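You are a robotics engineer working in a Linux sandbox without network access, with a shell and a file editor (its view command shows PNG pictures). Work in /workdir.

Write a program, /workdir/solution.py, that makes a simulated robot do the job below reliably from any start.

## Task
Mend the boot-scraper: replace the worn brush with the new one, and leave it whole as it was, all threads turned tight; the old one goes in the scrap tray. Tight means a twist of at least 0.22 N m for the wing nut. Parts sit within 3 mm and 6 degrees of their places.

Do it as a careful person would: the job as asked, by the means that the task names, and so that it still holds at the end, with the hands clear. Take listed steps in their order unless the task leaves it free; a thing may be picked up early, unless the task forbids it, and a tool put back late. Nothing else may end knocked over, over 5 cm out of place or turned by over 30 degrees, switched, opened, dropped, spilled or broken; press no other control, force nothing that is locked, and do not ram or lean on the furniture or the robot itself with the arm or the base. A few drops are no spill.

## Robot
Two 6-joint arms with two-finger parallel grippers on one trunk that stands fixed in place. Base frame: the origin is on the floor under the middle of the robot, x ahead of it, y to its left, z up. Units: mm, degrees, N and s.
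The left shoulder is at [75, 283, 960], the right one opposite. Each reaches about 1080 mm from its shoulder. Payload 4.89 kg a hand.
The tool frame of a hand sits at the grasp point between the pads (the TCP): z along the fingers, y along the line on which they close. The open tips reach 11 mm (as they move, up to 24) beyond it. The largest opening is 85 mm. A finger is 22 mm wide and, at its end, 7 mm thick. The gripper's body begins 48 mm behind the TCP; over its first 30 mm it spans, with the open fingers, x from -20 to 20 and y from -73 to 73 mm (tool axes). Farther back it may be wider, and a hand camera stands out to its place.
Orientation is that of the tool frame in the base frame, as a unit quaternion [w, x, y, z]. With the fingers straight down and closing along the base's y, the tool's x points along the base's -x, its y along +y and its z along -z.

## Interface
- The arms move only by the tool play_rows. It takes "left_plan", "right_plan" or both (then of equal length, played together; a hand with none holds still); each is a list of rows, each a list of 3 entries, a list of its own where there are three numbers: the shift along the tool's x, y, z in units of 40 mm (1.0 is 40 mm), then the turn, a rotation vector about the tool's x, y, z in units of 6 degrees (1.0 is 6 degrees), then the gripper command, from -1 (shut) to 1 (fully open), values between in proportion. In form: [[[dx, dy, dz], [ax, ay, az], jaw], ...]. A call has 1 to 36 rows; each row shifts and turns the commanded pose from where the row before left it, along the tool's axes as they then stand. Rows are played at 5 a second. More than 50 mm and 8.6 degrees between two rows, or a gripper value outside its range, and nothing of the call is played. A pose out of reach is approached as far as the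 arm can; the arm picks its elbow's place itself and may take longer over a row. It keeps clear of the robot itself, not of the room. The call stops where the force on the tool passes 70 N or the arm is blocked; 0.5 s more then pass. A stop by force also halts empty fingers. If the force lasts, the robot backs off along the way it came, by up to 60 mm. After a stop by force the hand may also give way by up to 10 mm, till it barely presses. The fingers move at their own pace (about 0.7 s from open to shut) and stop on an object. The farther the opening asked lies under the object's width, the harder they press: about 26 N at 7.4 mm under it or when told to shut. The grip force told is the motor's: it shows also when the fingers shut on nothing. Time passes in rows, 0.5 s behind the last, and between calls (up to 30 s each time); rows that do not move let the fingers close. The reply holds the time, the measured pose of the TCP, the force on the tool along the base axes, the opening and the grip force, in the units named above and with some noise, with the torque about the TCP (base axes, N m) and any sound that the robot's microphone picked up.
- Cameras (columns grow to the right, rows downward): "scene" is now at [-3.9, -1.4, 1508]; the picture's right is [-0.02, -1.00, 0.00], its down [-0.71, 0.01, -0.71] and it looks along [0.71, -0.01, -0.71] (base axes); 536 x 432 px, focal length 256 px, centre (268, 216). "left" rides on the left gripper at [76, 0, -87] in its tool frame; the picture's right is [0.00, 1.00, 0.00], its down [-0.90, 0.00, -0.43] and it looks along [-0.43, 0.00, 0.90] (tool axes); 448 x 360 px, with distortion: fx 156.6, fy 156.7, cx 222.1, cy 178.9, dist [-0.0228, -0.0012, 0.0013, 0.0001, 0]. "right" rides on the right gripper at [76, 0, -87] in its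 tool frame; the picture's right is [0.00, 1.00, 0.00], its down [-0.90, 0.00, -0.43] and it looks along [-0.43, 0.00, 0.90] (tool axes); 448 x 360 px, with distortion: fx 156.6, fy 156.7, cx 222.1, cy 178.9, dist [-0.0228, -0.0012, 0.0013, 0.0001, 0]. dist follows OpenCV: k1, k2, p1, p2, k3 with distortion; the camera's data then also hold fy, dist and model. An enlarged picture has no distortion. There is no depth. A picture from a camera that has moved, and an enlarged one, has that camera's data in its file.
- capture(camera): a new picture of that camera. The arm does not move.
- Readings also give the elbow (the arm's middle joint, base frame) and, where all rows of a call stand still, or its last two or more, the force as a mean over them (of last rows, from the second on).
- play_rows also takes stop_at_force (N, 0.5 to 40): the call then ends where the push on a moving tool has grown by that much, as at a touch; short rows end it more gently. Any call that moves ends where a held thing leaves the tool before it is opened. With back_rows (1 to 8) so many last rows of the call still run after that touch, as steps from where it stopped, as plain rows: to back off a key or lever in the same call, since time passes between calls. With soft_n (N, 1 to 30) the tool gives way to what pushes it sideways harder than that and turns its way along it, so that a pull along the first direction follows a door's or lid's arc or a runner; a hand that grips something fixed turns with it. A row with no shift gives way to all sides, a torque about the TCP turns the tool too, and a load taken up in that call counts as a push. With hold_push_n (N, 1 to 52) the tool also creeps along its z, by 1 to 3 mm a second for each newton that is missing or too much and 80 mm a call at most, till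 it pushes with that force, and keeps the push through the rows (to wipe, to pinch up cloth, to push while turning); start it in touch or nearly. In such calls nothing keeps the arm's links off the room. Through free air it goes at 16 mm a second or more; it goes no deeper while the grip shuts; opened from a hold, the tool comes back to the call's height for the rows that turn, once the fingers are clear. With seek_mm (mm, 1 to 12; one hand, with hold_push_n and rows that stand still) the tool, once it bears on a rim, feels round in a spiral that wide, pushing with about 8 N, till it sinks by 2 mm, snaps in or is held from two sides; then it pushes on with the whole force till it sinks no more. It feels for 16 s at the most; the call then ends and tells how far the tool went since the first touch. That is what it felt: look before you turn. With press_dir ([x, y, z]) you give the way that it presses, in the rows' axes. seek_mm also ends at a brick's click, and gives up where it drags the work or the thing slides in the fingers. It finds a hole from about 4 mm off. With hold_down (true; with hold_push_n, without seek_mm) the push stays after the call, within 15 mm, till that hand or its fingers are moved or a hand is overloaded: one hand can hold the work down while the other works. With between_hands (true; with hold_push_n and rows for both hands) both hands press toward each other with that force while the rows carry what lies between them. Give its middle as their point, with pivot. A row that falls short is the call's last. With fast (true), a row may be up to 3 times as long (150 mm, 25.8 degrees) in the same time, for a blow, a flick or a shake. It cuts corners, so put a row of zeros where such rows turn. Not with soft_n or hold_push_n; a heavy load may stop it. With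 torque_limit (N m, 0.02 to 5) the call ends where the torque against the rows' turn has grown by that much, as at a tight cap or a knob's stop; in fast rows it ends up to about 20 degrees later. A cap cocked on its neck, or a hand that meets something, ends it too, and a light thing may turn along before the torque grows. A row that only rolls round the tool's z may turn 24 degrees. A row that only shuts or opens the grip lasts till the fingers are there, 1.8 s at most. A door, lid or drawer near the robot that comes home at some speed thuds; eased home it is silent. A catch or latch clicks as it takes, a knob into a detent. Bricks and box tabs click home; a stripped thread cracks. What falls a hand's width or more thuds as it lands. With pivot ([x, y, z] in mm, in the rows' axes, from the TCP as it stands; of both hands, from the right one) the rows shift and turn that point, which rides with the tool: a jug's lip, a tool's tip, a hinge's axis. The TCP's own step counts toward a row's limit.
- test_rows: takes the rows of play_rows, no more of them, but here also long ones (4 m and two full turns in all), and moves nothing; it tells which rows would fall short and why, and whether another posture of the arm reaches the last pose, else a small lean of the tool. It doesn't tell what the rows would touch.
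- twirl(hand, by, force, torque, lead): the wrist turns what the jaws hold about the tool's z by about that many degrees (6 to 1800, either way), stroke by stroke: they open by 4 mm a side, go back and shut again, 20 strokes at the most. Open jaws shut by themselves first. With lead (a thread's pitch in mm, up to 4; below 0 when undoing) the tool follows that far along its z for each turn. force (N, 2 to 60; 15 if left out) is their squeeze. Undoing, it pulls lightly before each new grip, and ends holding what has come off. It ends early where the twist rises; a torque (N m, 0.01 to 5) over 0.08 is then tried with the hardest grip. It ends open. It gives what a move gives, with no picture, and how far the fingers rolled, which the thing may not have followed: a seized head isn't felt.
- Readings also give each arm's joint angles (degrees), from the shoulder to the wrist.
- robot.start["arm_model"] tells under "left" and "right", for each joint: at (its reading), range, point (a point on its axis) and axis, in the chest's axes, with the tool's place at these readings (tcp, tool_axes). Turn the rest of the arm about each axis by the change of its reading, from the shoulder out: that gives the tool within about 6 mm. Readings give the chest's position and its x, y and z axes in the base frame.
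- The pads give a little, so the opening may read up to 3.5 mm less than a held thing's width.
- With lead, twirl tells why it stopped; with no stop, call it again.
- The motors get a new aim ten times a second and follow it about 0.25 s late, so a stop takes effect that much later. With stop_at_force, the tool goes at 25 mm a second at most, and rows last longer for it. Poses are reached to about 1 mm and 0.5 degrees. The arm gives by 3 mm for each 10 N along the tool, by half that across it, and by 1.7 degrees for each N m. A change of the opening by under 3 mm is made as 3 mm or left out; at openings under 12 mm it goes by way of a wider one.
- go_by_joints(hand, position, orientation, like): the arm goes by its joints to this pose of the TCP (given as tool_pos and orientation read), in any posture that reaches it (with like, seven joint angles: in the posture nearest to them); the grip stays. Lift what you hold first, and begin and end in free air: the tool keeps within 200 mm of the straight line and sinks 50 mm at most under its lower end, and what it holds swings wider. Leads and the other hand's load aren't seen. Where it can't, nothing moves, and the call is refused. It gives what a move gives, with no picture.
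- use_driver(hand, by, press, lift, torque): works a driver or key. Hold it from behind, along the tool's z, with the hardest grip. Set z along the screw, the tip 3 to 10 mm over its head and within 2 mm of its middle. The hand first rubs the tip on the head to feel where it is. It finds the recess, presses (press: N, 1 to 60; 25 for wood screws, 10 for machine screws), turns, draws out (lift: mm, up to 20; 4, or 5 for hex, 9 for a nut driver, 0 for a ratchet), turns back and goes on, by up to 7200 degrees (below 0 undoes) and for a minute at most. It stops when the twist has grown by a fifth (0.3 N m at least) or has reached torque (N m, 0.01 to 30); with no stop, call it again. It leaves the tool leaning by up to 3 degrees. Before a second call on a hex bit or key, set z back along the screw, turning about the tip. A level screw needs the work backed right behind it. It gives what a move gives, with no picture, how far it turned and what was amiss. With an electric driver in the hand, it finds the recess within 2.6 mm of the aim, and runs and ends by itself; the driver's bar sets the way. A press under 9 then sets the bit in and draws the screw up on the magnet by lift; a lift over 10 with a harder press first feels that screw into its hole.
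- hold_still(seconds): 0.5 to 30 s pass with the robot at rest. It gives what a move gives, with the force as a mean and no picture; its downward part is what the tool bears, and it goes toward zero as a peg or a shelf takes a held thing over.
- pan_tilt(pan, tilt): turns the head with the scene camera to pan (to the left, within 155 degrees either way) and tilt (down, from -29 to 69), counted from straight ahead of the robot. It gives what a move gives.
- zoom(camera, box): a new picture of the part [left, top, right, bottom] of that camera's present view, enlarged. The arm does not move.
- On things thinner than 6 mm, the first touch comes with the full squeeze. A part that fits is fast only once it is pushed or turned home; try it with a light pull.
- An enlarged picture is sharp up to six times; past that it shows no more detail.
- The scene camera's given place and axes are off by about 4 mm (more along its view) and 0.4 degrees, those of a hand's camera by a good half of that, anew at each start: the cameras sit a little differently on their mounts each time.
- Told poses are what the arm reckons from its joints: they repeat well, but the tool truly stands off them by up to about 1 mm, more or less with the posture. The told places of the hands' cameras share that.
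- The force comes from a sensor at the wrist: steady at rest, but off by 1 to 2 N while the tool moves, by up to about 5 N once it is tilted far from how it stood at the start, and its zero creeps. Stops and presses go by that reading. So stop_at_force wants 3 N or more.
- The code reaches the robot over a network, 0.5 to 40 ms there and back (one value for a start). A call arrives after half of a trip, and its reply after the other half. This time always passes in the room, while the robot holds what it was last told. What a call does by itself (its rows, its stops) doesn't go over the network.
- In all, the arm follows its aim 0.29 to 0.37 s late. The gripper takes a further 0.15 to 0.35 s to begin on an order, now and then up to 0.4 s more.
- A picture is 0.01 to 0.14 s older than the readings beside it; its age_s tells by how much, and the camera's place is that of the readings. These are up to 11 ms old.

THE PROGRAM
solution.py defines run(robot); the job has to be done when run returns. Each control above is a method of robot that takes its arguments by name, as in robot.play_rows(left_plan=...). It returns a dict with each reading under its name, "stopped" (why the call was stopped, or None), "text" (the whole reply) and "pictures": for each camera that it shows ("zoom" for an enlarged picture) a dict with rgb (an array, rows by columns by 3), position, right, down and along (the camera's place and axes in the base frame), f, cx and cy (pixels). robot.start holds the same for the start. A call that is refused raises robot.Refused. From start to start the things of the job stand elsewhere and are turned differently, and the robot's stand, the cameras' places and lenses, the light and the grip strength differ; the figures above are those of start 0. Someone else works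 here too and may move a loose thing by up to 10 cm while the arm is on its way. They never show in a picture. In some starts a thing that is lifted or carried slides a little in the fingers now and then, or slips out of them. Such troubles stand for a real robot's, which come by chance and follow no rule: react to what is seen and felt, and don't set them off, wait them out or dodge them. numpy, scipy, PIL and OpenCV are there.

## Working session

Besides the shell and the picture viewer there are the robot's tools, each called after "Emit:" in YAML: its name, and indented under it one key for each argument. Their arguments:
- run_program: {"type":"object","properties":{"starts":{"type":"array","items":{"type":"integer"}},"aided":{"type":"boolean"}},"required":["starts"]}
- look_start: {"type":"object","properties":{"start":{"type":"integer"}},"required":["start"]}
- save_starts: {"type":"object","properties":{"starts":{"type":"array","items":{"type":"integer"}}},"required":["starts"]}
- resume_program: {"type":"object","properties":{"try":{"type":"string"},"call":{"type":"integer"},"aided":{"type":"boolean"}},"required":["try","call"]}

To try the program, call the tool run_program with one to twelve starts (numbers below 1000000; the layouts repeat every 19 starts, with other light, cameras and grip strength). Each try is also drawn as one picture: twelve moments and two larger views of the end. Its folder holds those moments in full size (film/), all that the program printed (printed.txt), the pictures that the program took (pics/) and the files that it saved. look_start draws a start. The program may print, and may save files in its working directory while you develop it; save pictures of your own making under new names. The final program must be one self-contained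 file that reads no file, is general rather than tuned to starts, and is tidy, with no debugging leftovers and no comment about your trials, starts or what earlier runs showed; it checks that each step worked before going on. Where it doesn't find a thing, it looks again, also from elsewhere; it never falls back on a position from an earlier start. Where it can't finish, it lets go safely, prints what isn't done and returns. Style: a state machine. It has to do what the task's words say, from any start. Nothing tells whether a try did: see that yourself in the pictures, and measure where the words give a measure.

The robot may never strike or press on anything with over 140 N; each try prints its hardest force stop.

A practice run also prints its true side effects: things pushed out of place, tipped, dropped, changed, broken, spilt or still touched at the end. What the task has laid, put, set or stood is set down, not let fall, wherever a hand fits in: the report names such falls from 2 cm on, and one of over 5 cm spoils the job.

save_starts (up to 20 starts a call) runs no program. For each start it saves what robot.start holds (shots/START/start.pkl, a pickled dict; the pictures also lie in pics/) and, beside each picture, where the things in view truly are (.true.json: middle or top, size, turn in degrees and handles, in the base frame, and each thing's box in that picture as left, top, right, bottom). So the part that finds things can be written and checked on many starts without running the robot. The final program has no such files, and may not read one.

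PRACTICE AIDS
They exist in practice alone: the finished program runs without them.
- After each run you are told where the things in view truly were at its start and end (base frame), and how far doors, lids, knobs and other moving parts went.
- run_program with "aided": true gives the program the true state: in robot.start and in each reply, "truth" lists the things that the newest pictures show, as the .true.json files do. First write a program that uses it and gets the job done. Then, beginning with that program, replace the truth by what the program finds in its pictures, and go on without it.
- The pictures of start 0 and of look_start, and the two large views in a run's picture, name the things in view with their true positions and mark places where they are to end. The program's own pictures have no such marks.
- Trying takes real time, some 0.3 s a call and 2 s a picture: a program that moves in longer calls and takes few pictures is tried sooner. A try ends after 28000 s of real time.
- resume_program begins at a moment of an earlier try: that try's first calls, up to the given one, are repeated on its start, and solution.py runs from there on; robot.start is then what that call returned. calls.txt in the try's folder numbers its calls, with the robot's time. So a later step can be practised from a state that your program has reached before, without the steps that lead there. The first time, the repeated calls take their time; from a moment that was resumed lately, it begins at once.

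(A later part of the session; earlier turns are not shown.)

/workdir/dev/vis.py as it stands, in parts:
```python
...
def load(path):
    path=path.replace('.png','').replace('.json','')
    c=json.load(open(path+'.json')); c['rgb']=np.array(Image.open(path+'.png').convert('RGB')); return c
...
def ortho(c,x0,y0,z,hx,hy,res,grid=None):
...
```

```bash
cd /workdir && cat dev/lib0.py dev/exp1.py dev/t1.py dev/vis.py dev/mont.py
```

```text
import numpy as np, time, cv2
from scipy.spatial.transform import Rotation as Rot
np.set_printoptions(precision=2,suppress=True,linewidth=200)
def quat2R(q): return Rot.from_quat([q[1],q[2],q[3],q[0]]).as_matrix()
def down(yaw, lean=0):
    R0=np.diag([-1.,1,-1])
    return Rot.from_euler('z',yaw,degrees=True).as_matrix()@R0@Rot.from_euler('y',lean,degrees=True).as_matrix()
def txt(r):
    return [l for l in r['text'].split('\n') if not l.startswith(('left_','right_','chest','head','clock','left joints','right joints'))]
def tr(r,names=('wing nut',)):
    return [(o['name'],o.get('centre'),o['yaw'],o.get('tilt')) for o in r.get('truth',[]) if o['name'] in names]
class Bot:
    def __init__(s,robot):
        s.r=robot; s.last=robot.start; s.jaw={h:min(1,s.last[h+'_grip_width']/42.5-1) for h in ('left','right')}
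        s.cmd={h:s.pose(h) for h in ('left','right')}
    def pose(s,h): return np.array(s.last[h+'_tool_pos']),quat2R(s.last[h+'_orientation'])
    def call(s,name,**k):
        t=time.time()
        r=getattr(s.r,name)(**k)
        if 'left_tool_pos' in r: s.last=r
        s.dt=time.time()-t
        return r
    def show(s,h,tag=''):
        l=s.last; p,R=s.pose(h); pc,Rc=s.cmd[h]
        print(tag,'t',l['clock'],'p',p,'e',p-pc,np.degrees(Rot.from_matrix(R@Rc.T).as_rotvec()),'F',l[h+'_ft_force'],'T',l[h+'_ft_torque'],'w',l[h+'_grip_width'],l[h+'_gripper_force'],'j6',l[h+'_joint angles'][-1],(l['stopped'] or '')[:70],[t[:110] for t in txt(l) if not t.startswith('stopped')], round(s.dt,1))
    def play(s,h,rows,tag='play',**k):
        p,R=s.cmd[h]
        for d,a,j in rows:
            p=p+R@np.array(d)*40; R=R@Rot.from_rotvec(np.radians(np.array(a)*6.)).as_matrix(); s.jaw[h]=j
        r=s.call('play_rows',**{h+'_plan':rows},**k)
        s.cmd[h]=(p,R)
        s.show(h,tag)
        if r['stopped'] or 'hold_push_n' in k or 'soft_n' in k: s.cmd[h]=s.pose(h)
        return r
    def rows(s,h,p,R,step=40,ang=8,jaw=None):
        p0,R0=s.cmd[h]
        if R is None: R=R0
        rv=Rot.from_matrix(R0.T@R).as_rotvec()
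        d=np.array(p)-p0
        n=max(1,int(np.ceil(max(np.linalg.norm(d)/step,np.degrees(np.linalg.norm(rv))/ang))))
        if jaw is not None: s.jaw[h]=jaw/42.5-1
        out=[]
        for i in range(n):
            Ri=R0@Rot.from_rotvec(rv*i/n).as_matrix()
            out.append([(Ri.T@d/n/40).tolist(),(np.degrees(rv)/n/6).tolist(),s.jaw[h]])
        return out
    def move(s,h,p,R=None,step=40,ang=8,jaw=None,**k):
        rows=s.rows(h,p,R,step,ang,jaw)
        for i in range(0,len(rows),36):
            r=s.play(h,rows[i:i+36],'move',**k)
            if r['stopped']: break
        return r
    def rel(s,h,d,**k): return s.move(h,s.cmd[h][0]+np.array(d),None,**k)
    def grip(s,h,w,n=1):
        return s.play(h,[[[0,0,0],[0,0,0],w/42.5-1]]*n,'grip')
    def still(s,h,n=2,**k): return s.play(h,[[[0,0,0],[0,0,0],s.jaw[h]]]*n,'still',**k)
    def roll(s,h,deg,dz=0,step=22.5,**k):
        n=int(np.ceil(abs(deg)/step))
        return s.play(h,[[[0,0,dz/n/40],[0,0,deg/n/6],s.jaw[h]]]*n,'roll',**k)
    def zoom(s,h,box=[164,130,284,226],names=('wing nut',)):
        r=s.call('zoom',camera=h,box=box); print('ZOOM',tr(r,names)); return r
Z=[0,0,0]
def J(w): return w/42.5-1
def rollrows(deg,dz,w,step=22.5):
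    n=int(np.ceil(abs(deg)/step-1e-9)); return [[[0,0,dz/n/40],[0,0,deg/n/6],J(w)]]*n
def zrow(dz,w): return [[[0,0,dz/40],Z,J(w)]]
ALL=('wing nut','side brush','worn brush','new brush')
def look(b,h,P,half,tag,names=ALL):
    # zoom round world point P
    p,R=b.pose(h); cam=p+R@np.array([76,0,-87.]); d=R.T@(np.array(P)-cam)
    x,y,z=d[1],d@[-.903,0,-.43],d@[-.43,0,.903]
    u,v=222+156.6*x/z,179+156.6*y/z; w=max(37.5,156.6*half/z*1.245); hh=w/1.245
    u=np.clip(u,w,448-w); v=np.clip(v,hh,360-hh)
    r=b.call('zoom',camera=h,box=[int(u-w),int(v-hh),int(u+w),int(v+hh)])
    print('PIC',tag,h,b.last[h+'_tool_pos'],b.last[h+'_orientation'],b.last[h+'_grip_width'],tr(r,names)); return r
def cap(b,h,tag):
    r=b.call('capture',camera=h); print('PIC',tag,h,b.last[h+'_tool_pos'],b.last[h+'_orientation'],b.last[h+'_grip_width'],tr(r,ALL)); return r
def nut_off(b,h,x,y,spot):
    b.move(h,[x,y,940],down(0),jaw=85)
    for yaw in (90,0,-90):
        b.move(h,[x,y,898],down(yaw)); look(b,h,[x,y,845],42,'cal')
    b.grip(h,32)
    b.move(h,[x,y,872],step=15)
    b.rel(h,[0,0,-16],step=1,stop_at_force=3); b.still(h)
    b.move(h,[x,y,866.5]); b.grip(h,0)
    r=b.play(h,rollrows(-180,-.6,0)+zrow(-3,0)+zrow(0,0))
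    for i in range(14):
        r=b.play(h,zrow(3,0)+zrow(0,52)+rollrows(180,0,52)+zrow(0,0)+rollrows(-180,-.55,0)+zrow(-3,0)+zrow(0,0))
        if r[h+'_ft_force'][2]>-2: break
    b.rel(h,[0,0,12],step=5,stop_at_force=5)
    look(b,h,b.pose(h)[0]+[0,0,-15],28,'nut hub held')
    b.move(h,[spot[0],spot[1],890])
    b.move(h,[spot[0],spot[1],775])
    b.rel(h,[0,0,-14],step=1,stop_at_force=3)
    b.grip(h,52); b.rel(h,[0,0,40]); look(b,h,[spot[0],spot[1],750],28,'nut table')
    b.move(h,[spot[0],spot[1],900])
def block_off(b,h,x,y,spot,yaw):
    b.move(h,[x,y,900],down(yaw),jaw=85); look(b,h,[x,y,835],42,'block on stud')
    b.move(h,[x,y,828],jaw=72,step=20); b.grip(h,0)
    b.rel(h,[0,0,86],step=10); look(b,h,b.pose(h)[0]+[0,0,-20],55,'block held')
    b.move(h,[spot[0],spot[1],914])
    b.move(h,[spot[0],spot[1],806])
    b.rel(h,[0,0,-14],step=1,stop_at_force=3)
    b.grip(h,75); b.rel(h,[0,0,60]); look(b,h,[spot[0],spot[1],790],55,'block table')
    b.move(h,[spot[0],spot[1],910])
def block_on(b,h,x,y,spot,yaw):
    b.move(h,[spot[0],spot[1],910],down(yaw),jaw=85)
    b.move(h,[spot[0],spot[1],798],step=20); b.grip(h,0)
    b.move(h,[spot[0],spot[1],914]); b.move(h,[x,y,914]); look(b,h,b.pose(h)[0]+[0,0,-20],55,'block held over')
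    b.rel(h,[0,0,-20],step=2,stop_at_force=6)
    b.move(h,[x,y,822],step=5,stop_at_force=8)
    b.grip(h,72); b.move(h,[x,y,898]); look(b,h,[x,y,835],42,'block back')
def nut_on(b,h,x,y,spot):
    b.move(h,[spot[0],spot[1],900],down(0),jaw=60)
    b.move(h,[spot[0],spot[1],800]); look(b,h,[spot[0],spot[1],750],28,'nut table')
    b.move(h,[spot[0],spot[1],765],step=15); b.grip(h,0)
    b.move(h,[spot[0],spot[1],890]); look(b,h,b.pose(h)[0]+[0,0,-15],28,'nut held')
    b.move(h,[x,y,880],down(90)); look(b,h,b.pose(h)[0]+[0,0,-15],28,'nut held over')
    b.rel(h,[0,0,-14],step=1,stop_at_force=3)
    b.play(h,rollrows(90,0.3,0),hold_push_n=4)
    b.play(h,zrow(-5,0)+zrow(0,0)*2)
    b.play(h,zrow(3,0)+zrow(0,52)+rollrows(-90,0,52)+zrow(0,0)+rollrows(180,.55,0))
    for i in range(8):
        r=b.play(h,zrow(0,52)+rollrows(-180,0,52)+zrow(0,0)+rollrows(180,.55,0))
    r=b.play(h,zrow(0,52)+rollrows(-180,0,52)+zrow(0,0))
    r=b.play(h,rollrows(180,.55,0,5),torque_limit=.3); b.still(h,4)
    b.grip(h,52); b.move(h,[x,y,900]); look(b,h,[x,y,845],42,'nut done')
def run(robot):
    b=Bot(robot); X,Y=785,100
    park={'left':[480,Y+330,1100],'right':[480,Y-380,1100]}
    for h in park: b.move(h,park[h],down(0))
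    cap(b,'scene','survey') if 0 else b.call('capture',camera='scene')
    for h,s,yaw in (('left',1,-90),('right',-1,90)):
        nut_off(b,h,X,Y+105*s,[X-140,Y+35+160*s])
        block_off(b,h,X,Y+105*s,[X-140,Y+35+65*s],yaw)
        b.move(h,[X,Y+105*s,900],down(0)); look(b,h,[X,Y+105*s,830],42,'stud')
        b.move(h,park[h],down(0))
    h='left'
    b.move(h,[X,Y,900],down(-90),jaw=85); cap(b,h,'worn')
    b.move(h,[X,Y,810],jaw=70); b.move(h,[X,Y,775],step=5,stop_at_force=6); b.grip(h,0); cap(b,h,'worn held')
    b.rel(h,[0,0,105],step=10); cap(b,h,'worn held up')
    b.move(h,[805,400,880],down(0)); cap(b,h,'over tray'); b.move(h,[805,400,780]); b.rel(h,[0,0,-20],step=1,stop_at_force=3)
    b.grip(h,68); b.rel(h,[0,0,130]); cap(b,h,'in tray'); b.move(h,park[h],down(0),jaw=85)
    h='right'
    for s in (1,-1):
        b.move(h,[X,Y+29*s,890],down(-90*s),jaw=85); look(b,h,[X,Y+105*s,846],20,'stud bare'); cap(b,h,'bare')
    b.move(h,[709,-288,900],down(-77)); cap(b,h,'new')
    b.move(h,[709,-288,763],step=20); b.grip(h,0)
    b.move(h,[709,-288,880]); cap(b,h,'new held')
    b.move(h,[X,Y,878],down(-90)); cap(b,h,'new held over'); look(b,h,[X,Y+105,870],40,'near hole')
    b.rel(h,[0,0,-20],step=2,stop_at_force=6); look(b,h,[X,Y+105,850],40,'near hole')
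    b.move(h,[X,Y,770],step=5,stop_at_force=8)
    b.grip(h,68); b.rel(h,[0,0,130]); cap(b,h,'new in'); b.move(h,park[h],down(0),jaw=85)
    for h,s,yaw in (('left',1,-90),('right',-1,90)):
        b.move(h,[X,Y+105*s,900],down(0)); look(b,h,[X,Y+105*s,830],42,'stud')
        block_on(b,h,X,Y+105*s,[X-140,Y+35+65*s],yaw)
        nut_on(b,h,X,Y+105*s,[X-140,Y+35+160*s])
        b.move(h,park[h],down(0))
    b.call('zoom',camera='scene',box=[195,170,285,240])
import sys; sys.path.insert(0,'dev')
from vis import load
from PIL import Image
exec(open('src/a_geom.py').read()+open('src/b_models.py').read()+open('src/c_view.py').read())
np.set_printoptions(precision=2,suppress=True,linewidth=200)
def overlay(view,items,k=2):
    im=cv2.resize(view.rgb.astype(np.uint8),None,fx=k,fy=k,interpolation=cv2.INTER_CUBIC)
    for shape,at in items:
        pts,_=visible_edges(shape,at,view)
        for p in view.pixels(apply(at,pts)): cv2.circle(im,(int(((p[0]+.5)*k-.5)*16),int(((p[1]+.5)*k-.5)*16)),20,(0,255,255),-1,cv2.LINE_AA,4)
    return im
def sheet(ims,cols,out='pics/m.png'):
    h=max(i.shape[0] for i in ims); w=max(i.shape[1] for i in ims)
    W=np.zeros((h*((len(ims)+cols-1)//cols),w*cols,3),np.uint8)
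    for k,i in enumerate(ims): W[(k//cols)*h:(k//cols)*h+i.shape[0],(k%cols)*w:(k%cols)*w+i.shape[1]]=i
    Image.fromarray(W).save(out)
def nut(p):
    s=Shape(1.5)
    H,Rb,c,r0,z0,r1,z1,z2,r2,r3,r4,z4,t=p
    s.solid(np.vstack([s.circle((0,0,0),8),s.circle((0,0,H-c),8),s.circle((0,0,H),8-c)])); s.circle((0,0,H),Rb)
    for g in (1,-1): s.prism([(g*r0,z0),(g*20,z1),(g*20,z2),(g*r2,22),(g*r3,22),(g*r4,z4)],-t,t)
    return s
def block(rh=5):
    s=Shape(3); s.box((-20,20),(-27,27),(0,70)); s.box((20,43),(-24,24),(27,66),False); return s
if __name__=='__main__':
    m=np.zeros(6)
    vs=[View(load(f'runs/011_start0/pics/{n:03d}_zoom'),m) for n in (7,9,12)]
    B=block(); at=upright((785,205,770),-90)
    for v in vs: print(fit_edges(B,search_edges(B,at,[v],(6,6,0,0,0,0),(.7,.7,1,1,1,1)),[v],(3,3,.1,0,0,1))[0][:3,3])
    at,q=fit_edges(B,at,vs,(3,3,.01,0,0,1),(5,4,3,2,1,.7,.5,.5),(2.5,2.5,2.5,.25,.25,.25)); print(at[:3,3],yaw_of(at),q,m)
    p=[11,4.4,1,6,2,20,14,19,18,13,6,11,2]
    sheet([overlay(v,[(B,at),(nut(p),at@pose((0,0,70)))],3)[200:1000,300:1100] for v in vs[:2]],2)
import json, numpy as np, cv2
from PIL import Image
def load(path):
    path=path.replace('.png','').replace('.json','')
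    c=json.load(open(path+'.json')); c['rgb']=np.array(Image.open(path+'.png').convert('RGB')); return c
def proj(c,P):
    P=np.asarray(P,float); d=P-np.array(c['position'])
    z=d@np.array(c['along']); x=d@np.array(c['right'])/z; y=d@np.array(c['down'])/z
    if c.get('dist') is not None:
        k1,k2,p1,p2,k3=c['dist']; r2=x*x+y*y; g=1+k1*r2+k2*r2**2+k3*r2**3
        x,y=x*g+2*p1*x*y+p2*(r2+2*x*x), y*g+p1*(r2+2*y*y)+2*p2*x*y
    return np.stack([c['f']*x+c['cx'],c.get('fy',c['f'])*y+c['cy']],-1)
def ray(c,uv):
    uv=np.asarray(uv,float)
    x=(uv[...,0]-c['cx'])/c['f']; y=(uv[...,1]-c['cy'])/c.get('fy',c['f'])
    if c.get('dist') is not None:
        q=cv2.undistortPoints(np.stack([x,y],-1).reshape(-1,1,2),np.eye(3),np.array(c['dist'],float)).reshape(uv.shape); x,y=q[...,0],q[...,1]
    return x[...,None]*np.array(c['right'])+y[...,None]*np.array(c['down'])+np.array(c['along'])
def hit(c,uv,z):
    d=ray(c,uv); o=np.array(c['position']); return o+d*((z-o[2])/d[...,2])[...,None]
def ortho(c,x0,y0,z,hx,hy,res,grid=None):
    xs=x0+np.arange(hx,-hx-1e-6,-res); ys=y0+np.arange(hy,-hy-1e-6,-res)
    X,Y=np.meshgrid(xs,ys,indexing='ij'); uv=proj(c,np.stack([X,Y,np.full_like(X,z)],-1)).astype(np.float32)-0.5
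    im=cv2.remap(c['rgb'],uv[...,0],uv[...,1],cv2.INTER_CUBIC)
    if grid:
        for k in np.arange(-int(hx/grid)*grid,hx+1e-6,grid):
            i=int(round((hx-k)/res)); 
            if i<im.shape[0]: im[i,::3]=(0,255,255); cv2.putText(im,'%g'%k,(2,i-2),0,.35,(255,255,0))
        for k in np.arange(-int(hy/grid)*grid,hy+1e-6,grid):
            i=int(round((hy-k)/res)); 
            if i<im.shape[1]: im[::3,i]=(0,255,255); cv2.putText(im,'%g'%k,(i+2,10),0,.35,(255,255,0))
    return im
import sys
from PIL import Image, ImageDraw
out=sys.argv[1]; cols=int(sys.argv[2]); sc=float(sys.argv[3]); fs=sys.argv[4:]
ims=[Image.open(f).convert('RGB') for f in fs]
ims=[i.resize((int(i.width*sc),int(i.height*sc)),Image.LANCZOS) for i in ims]
w=max(i.width for i in ims);h=max(i.height for i in ims)
W=Image.new('RGB',(w*cols,h*((len(ims)+cols-1)//cols)))
for k,i in enumerate(ims):
    ImageDraw.Draw(i).text((3,3),'/'.join(fs[k].split('/')[-3:]).replace('pics/',''),fill=(255,255,0))
    W.paste(i,((k%cols)*w,(k//cols)*h))
W.save(out)
```

```bash
cd /workdir && ls shots/0 shots/0/pics && cat shots/0/pics/000_scene.true.json | head -c 3000; echo; ls runs/011_start0/pics | grep png | tr '\n' ' '
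```

```text
shots/0:
pics
start.pkl

shots/0/pics:
000_left.json
000_left.png
000_left.true.json
000_right.json
000_right.png
000_right.true.json
000_scene.json
000_scene.png
000_scene.true.json
{"time_s": 0.0, "things": [{"name": "new brush", "centre": [709.0, -288.0, 761.0], "size": [250.0, 54.0, 42.0], "yaw": 103.0, "tilt": 0, "foot_top_z": [740.0, 782.0], "box": [303, 211, 366, 235]}, {"name": "side brush", "centre": [785.0, 193.0, 805.0], "size": [63.0, 54.0, 70.0], "yaw": -90.0, "tilt": 0, "foot_top_z": [770.0, 840.0], "box": [207, 191, 225, 213]}, {"name": "side brush", "centre": [785.0, 7.0, 805.0], "size": [63.0, 54.0, 70.0], "yaw": 90.0, "tilt": 0, "foot_top_z": [770.0, 840.0], "box": [254, 191, 270, 212]}, {"name": "wing nut", "centre": [785.0, 205.0, 851.0], "size": [40.0, 16.0, 22.0], "yaw": -90.0, "tilt": 0, "foot_top_z": [840.0, 862.0], "box": [207, 191, 217, 197]}, {"name": "wing nut", "centre": [785.0, -5.0, 851.0], "size": [40.0, 16.0, 22.0], "yaw": -90.0, "tilt": 0, "foot_top_z": [840.0, 862.0], "box": [260, 191, 270, 196]}, {"name": "worn brush", "centre": [785.0, 100.0, 773.0], "size": [250.0, 54.0, 42.0], "yaw": -90.0, "tilt": 0, "foot_top_z": [752.0, 794.0], "box": [210, 200, 270, 215]}, {"name": "boots scrap", "top": [805.0, 400.0, 744.0], "size": [294.0, 104.0], "yaw": 0.0}, {"name": "scrap tray", "centre": [805.0, 400.0, 755.0], "size": [300.0, 110.0, 30.0], "yaw": 0.0, "tilt": 0, "foot_top_z": [740.0, 770.0], "box": [146, 184, 191, 237]}]}
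000_left.png 000_right.png 000_scene.png 003_scene.png 007_zoom.png 009_zoom.png 012_zoom.png 043_zoom.png 050_zoom.png 054_zoom.png 059_zoom.png 066_zoom.png 069_zoom.png 074_zoom.png 076_zoom.png 079_zoom.png 104_zoom.png 111_zoom.png 114_zoom.png 118_zoom.png 125_zoom.png 128_zoom.png 132_left.png 136_left.png 138_left.png 141_left.png 146_left.png 150_zoom.png 151_right.png 153_zoom.png 154_right.png 156_right.png 161_right.png 163_right.png 164_zoom.png 166_zoom.png 170_right.png 174_zoom.png 180_zoom.png 186_zoom.png 189_zoom.png 193_zoom.png 195_zoom.png 216_zoom.png 220_zoom.png 226_zoom.png 231_zoom.png 234_zoom.png 239_zoom.png 241_zoom.png 262_zoom.png 264_zoom.png 
```

View /workdir/runs/011_start0/pics/003_scene.png

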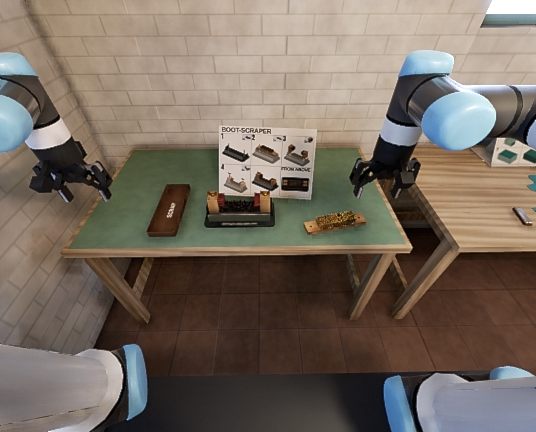

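```bash
cd /workdir && P=runs/011_start0/pics; python3 dev/mont.py pics/m.png 4 1 $P/007_zoom.png $P/009_zoom.png $P/043_zoom.png $P/050_zoom.png $P/114_zoom.png $P/118_zoom.png $P/125_zoom.png $P/128_zoom.png $P/150_zoom.png $P/153_zoom.png $P/154_right.png $P/156_right.png $P/161_right.png $P/163_right.png $P/164_zoom.png $P/193_zoom.png
```

```text
(no output)
```

View /workdir/pics/m.png

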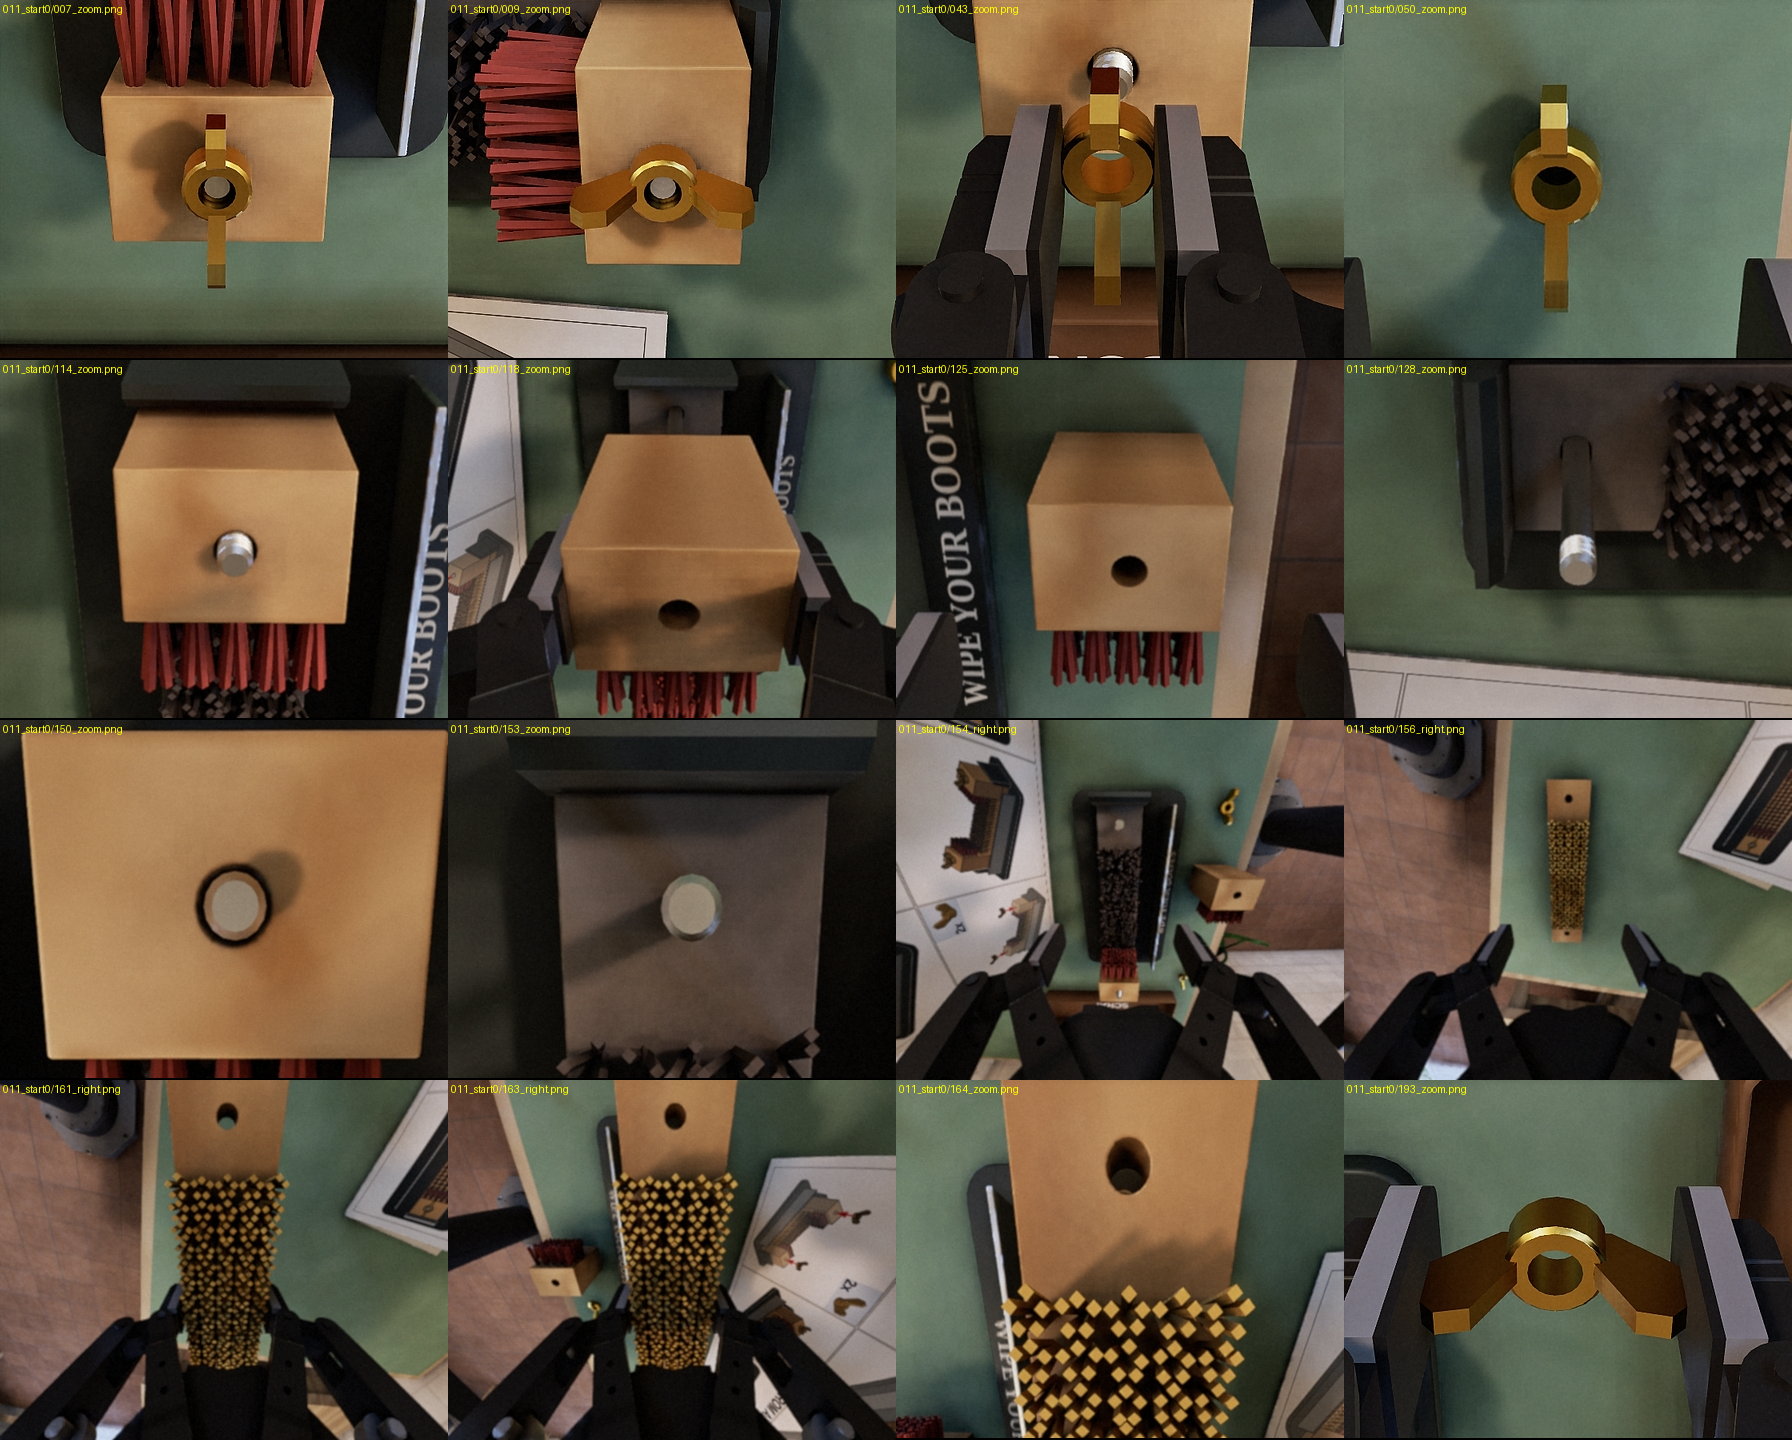

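```bash
cd /workdir && cat > dev/t2.py <<'E'
import sys,json; sys.path.insert(0,'dev')
from vis import *
ims=[]
for s in range(19):
    c=load(f'shots/{s}/pics/000_scene'); T=json.load(open(f'shots/{s}/pics/000_scene.true.json'))['things']
    g={t['name']:t for t in T}
    tray=g.get('scrap tray'); 
    X,Y=(g['worn brush']['centre'][:2] if 'worn brush' in g else (tray['centre'][0]-20,tray['centre'][1]-300))
    nb=g.get('new brush')
    print(s,X,Y,nb and (nb['centre'][0]-X,nb['centre'][1]-Y,nb['yaw']),tray and (tray['centre'][0]-X,tray['centre'][1]-Y,tray['yaw']))
    im=ortho(c,X+100,Y-60,740,340,560,2.5,100)
    cv2.putText(im,str(s),(5,260),0,.7,(255,255,255),2); ims.append(im)
h,w=ims[0].shape[:2]; W=np.zeros((h*5,w*4,3),np.uint8)
for k,i in enumerate(ims): W[k//4*h:k//4*h+h,k%4*w:k%4*w+w]=i
Image.fromarray(W).save('pics/m.png')
E
python3 dev/t2.py
```

```text
0 785.0 100.0 (-76.0, -388.0, 103.0) (20.0, 300.0, 0.0)
1 785.0 -50.0 (109.0, -256.0, 91.0) None
2 735.0 -100.0 (20.0, -422.0, -99.0) (20.0, 300.0, 0.0)
3 885.0 50.0 (-2.0, -245.0, 176.0) None
4 685.0 0.0 (36.0, -276.0, 24.0) (20.0, 300.0, 0.0)
5 735.0 -100.0 (-43.0, -273.0, -13.0) (20.0, 300.0, 0.0)
6 785.0 -100.0 (26.0, -340.0, -164.0) (20.0, 300.0, 0.0)
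7 685.0 0.0 (14.0, -292.0, -92.0) (20.0, 300.0, 0.0)
8 785.0 -50.0 (-17.0, -284.0, -128.0) (20.0, 300.0, 0.0)
9 735.0 0.0 (71.0, -295.0, -7.0) (20.0, 300.0, 0.0)
10 785.0 -50.0 (-41.0, -347.0, -29.0) (20.0, 300.0, 0.0)
11 835.0 100.0 (47.0, -354.0, -150.0) (20.0, 300.0, 0.0)
12 685.0 -50.0 (-44.0, -390.0, -147.0) (20.0, 300.0, 0.0)
13 735.0 100.0 (-5.0, -294.0, -92.0) (20.0, 300.0, 0.0)
14 685.0 100.0 (55.0, -370.0, 116.0) (20.0, 300.0, 0.0)
15 785.0 0.0 (36.0, -299.0, 84.0) (20.0, 300.0, 0.0)
16 785.0 -100.0 (-13.0, -232.0, 178.0) None
17 785.0 0.0 (80.0, -232.0, -159.0) None
18 835.0 0.0 (-24.0, -298.0, -100.0) None
```

View /workdir/pics/m.png

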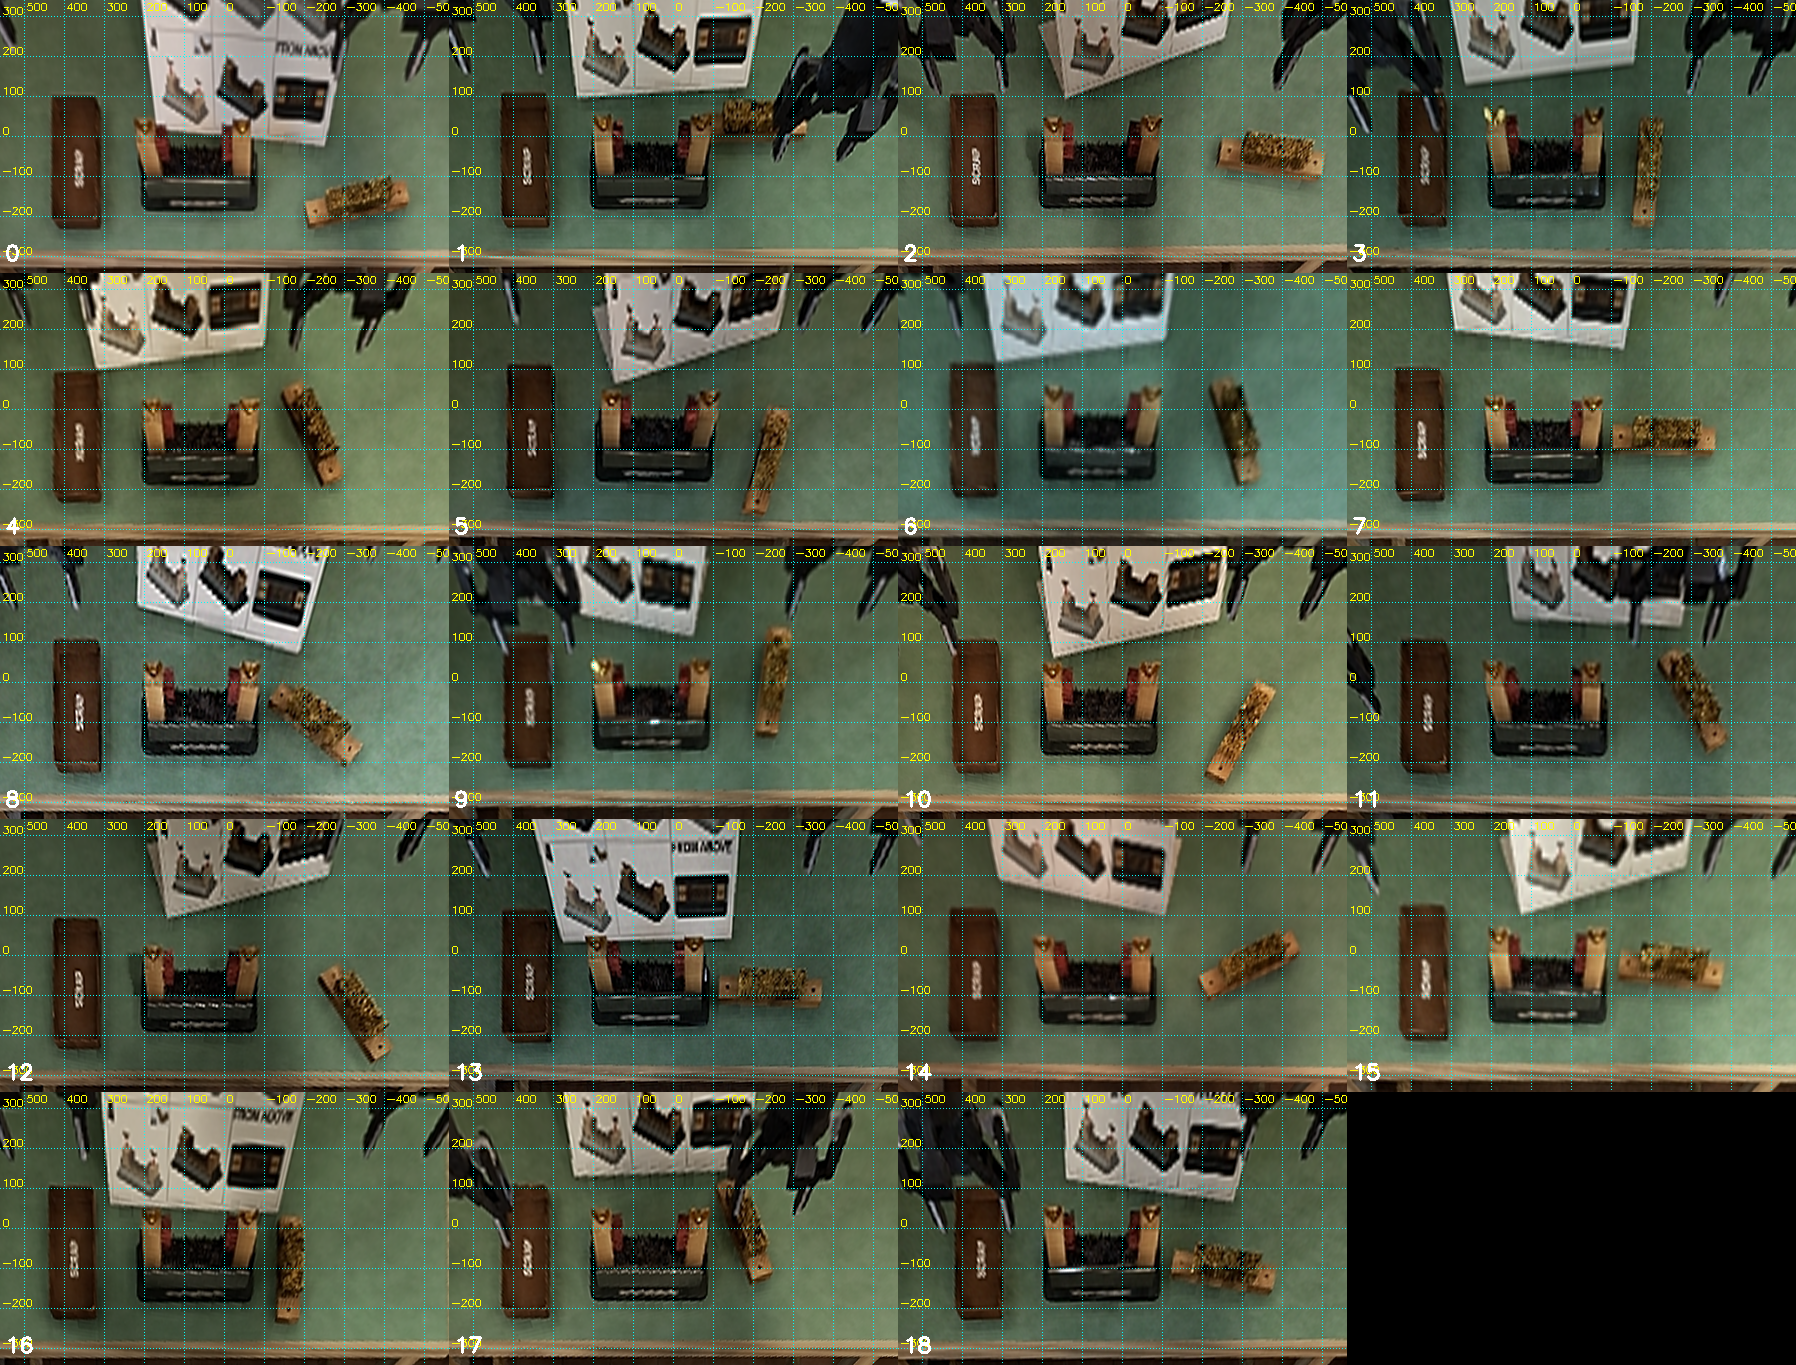

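```bash
cd /workdir && python3 dev/mont.py pics/m.png 4 0.85 shots/{2,5,6,16,3,11,14,12}/pics/000_scene.png shots/{2,6,14,12}/pics/000_right.png && python3 - <<'E'
import pickle
for s in range(19):
    d=pickle.load(open(f'shots/{s}/start.pkl','rb'))
    print(s,d['left_tool_pos'],d['right_tool_pos'],d['left_orientation'],d.get('head pan, tilt'),round(d['pictures']['scene']['f']),round(d['pictures']['left']['f']))
print(d.keys()); print({k:(v if k!='rgb' else 0) for k,v in d['pictures']['left'].items()}); print(d['arm_model']['left'])
E
```

```text
0 [584.5, 342.0, 1115.6] [533.4, -172.0, 1124.6] [0.0, 0.001, 1.0, 0.0] [-1.0, 45.1] 256 157
1 [538.3, 155.9, 1127.2] [494.5, -263.3, 1062.0] [0.0, 0.0, 1.0, 0.0] [0.0, 44.4] 263 157
2 [547.9, 117.1, 1071.2] [460.5, -319.5, 1141.8] [-0.001, 0.0, 1.0, 0.0] [-10.1, 46.3] 278 157
3 [554.9, 229.4, 1094.2] [673.1, -229.4, 1047.2] [0.001, 0.0, 1.0, -0.001] [7.1, 43.1] 259 157
4 [588.2, 206.8, 1072.0] [531.9, -175.6, 1086.1] [0.001, -0.001, 1.0, 0.002] [4.0, 47.0] 201 157
5 [534.1, 168.8, 1128.8] [609.1, -319.0, 1064.8] [-0.001, 0.0, 1.0, 0.0] [-3.0, 46.9] 213 157
6 [665.2, 194.9, 1041.1] [644.6, -453.0, 1102.3] [0.0, 0.0, 1.0, 0.0] [-7.1, 43.0] 212 157
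7 [635.7, 313.7, 1110.9] [532.8, -264.4, 1131.6] [0.001, 0.0, 1.0, -0.001] [2.1, 43.4] 242 157
8 [648.4, 195.7, 1056.3] [625.2, -304.8, 1118.1] [0.0, 0.0, 1.0, 0.0] [-14.0, 45.2] 235 157
9 [534.6, 167.5, 1063.2] [513.5, -223.7, 1116.3] [0.0, 0.0, 1.0, -0.001] [4.2, 45.0] 220 157
10 [605.3, 235.0, 1039.2] [542.1, -253.1, 1126.0] [-0.001, 0.0, 1.0, -0.002] [-11.2, 40.8] 278 157
11 [535.2, 372.3, 1047.1] [549.2, -109.4, 1126.1] [0.0, 0.0, 1.0, 0.0] [-5.5, 30.8] 208 157
12 [660.0, 266.4, 1079.5] [508.3, -235.6, 1143.1] [0.0, 0.0, 1.0, 0.0] [-11.4, 48.6] 218 157
13 [585.3, 337.1, 1085.7] [599.6, -211.9, 1078.7] [0.0, 0.0, 1.0, 0.0] [2.3, 41.5] 266 157
14 [577.3, 346.7, 1094.8] [528.6, -186.5, 1107.2] [0.0, 0.0, 1.0, 0.0] [4.4, 47.1] 264 157
15 [553.5, 271.7, 1102.4] [591.4, -267.7, 1089.0] [0.001, 0.0, 1.0, 0.0] [-4.1, 48.0] 221 157
16 [545.7, 129.1, 1127.1] [649.2, -373.9, 1057.1] [0.0, 0.0, 1.0, -0.001] [-8.1, 43.6] 266 157
17 [497.0, 259.9, 1077.5] [580.9, -175.6, 1044.2] [0.0, 0.0, 1.0, 0.0] [13.0, 31.0] 238 157
18 [531.5, 178.7, 1086.9] [681.6, -260.6, 1051.0] [-0.001, -0.001, 1.0, 0.0] [2.2, 41.2] 248 157
dict_keys(['stopped', 'text', 'clock', 'left_tool_pos', 'left_orientation', 'left_ft_force', 'left_ft_torque', 'left_grip_width', 'left_gripper_force', 'left_joint angles', 'left_elbow', 'right_tool_pos', 'right_orientation', 'right_ft_force', 'right_ft_torque', 'right_grip_width', 'right_gripper_force', 'right_joint angles', 'right_elbow', 'chest position', 'chest axes', 'head pan, tilt', 'pictures', 'arm_model'])
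{'position': array([ 455.9,  178.6, 1174.5]), 'right': array([-2.e-03,  1.e+00, -5.e-04]), 'down': array([0.9036, 0.0019, 0.4284]), 'along': array([ 4.284e-01,  5.000e-04, -9.036e-01]), 'f': 156.6, 'cx': 222.1, 'cy': 178.9, 'fy': 156.7, 'dist': array([-0.0228, -0.0012,  0.0013,  0.0001,  0.    ]), 'model': 'radial', 'age_s': 0.07, 'rgb': 0}
{'at': [12.45, 3.32, 0.01, 94.81, 98.08, 89.97, 12.5], 'range': [[-170.0, 170.0], [-95.0, 112.0], [0.0, 0.0], [2.0, 164.0], [-66.0, 273.0], [-170.0, 170.0], [-175.0, 175.0]], 'point': [[60.0, 420.0, 0.0], [30.3, 285.2, 0.0], [30.3, 285.2, 0.0], [82.5, 407.9, 424.3], [461.5, 324.2, 368.9], [434.1, 200.2, 368.9], [531.7, 178.6, 268.8]], 'axis': [[0.0, 0.0, -1.0], [0.2155, 0.9765, 0.0], [0.0, 0.0, 0.0], [0.2155, 0.9765, 0.0], [-0.2155, -0.9765, 0.0], [0.9765, -0.2155, -0.0009], [0.001, 0.0004, 1.0]], 'slides': [False, False, False, False, False, False, False], 'tcp': [531.5, 178.6, 126.7], 'tool_axes': [[-1.0, -0.0009, 0.001], [-0.0009, 1.0, -0.0004], [-0.001, -0.0004, -1.0]]}
```

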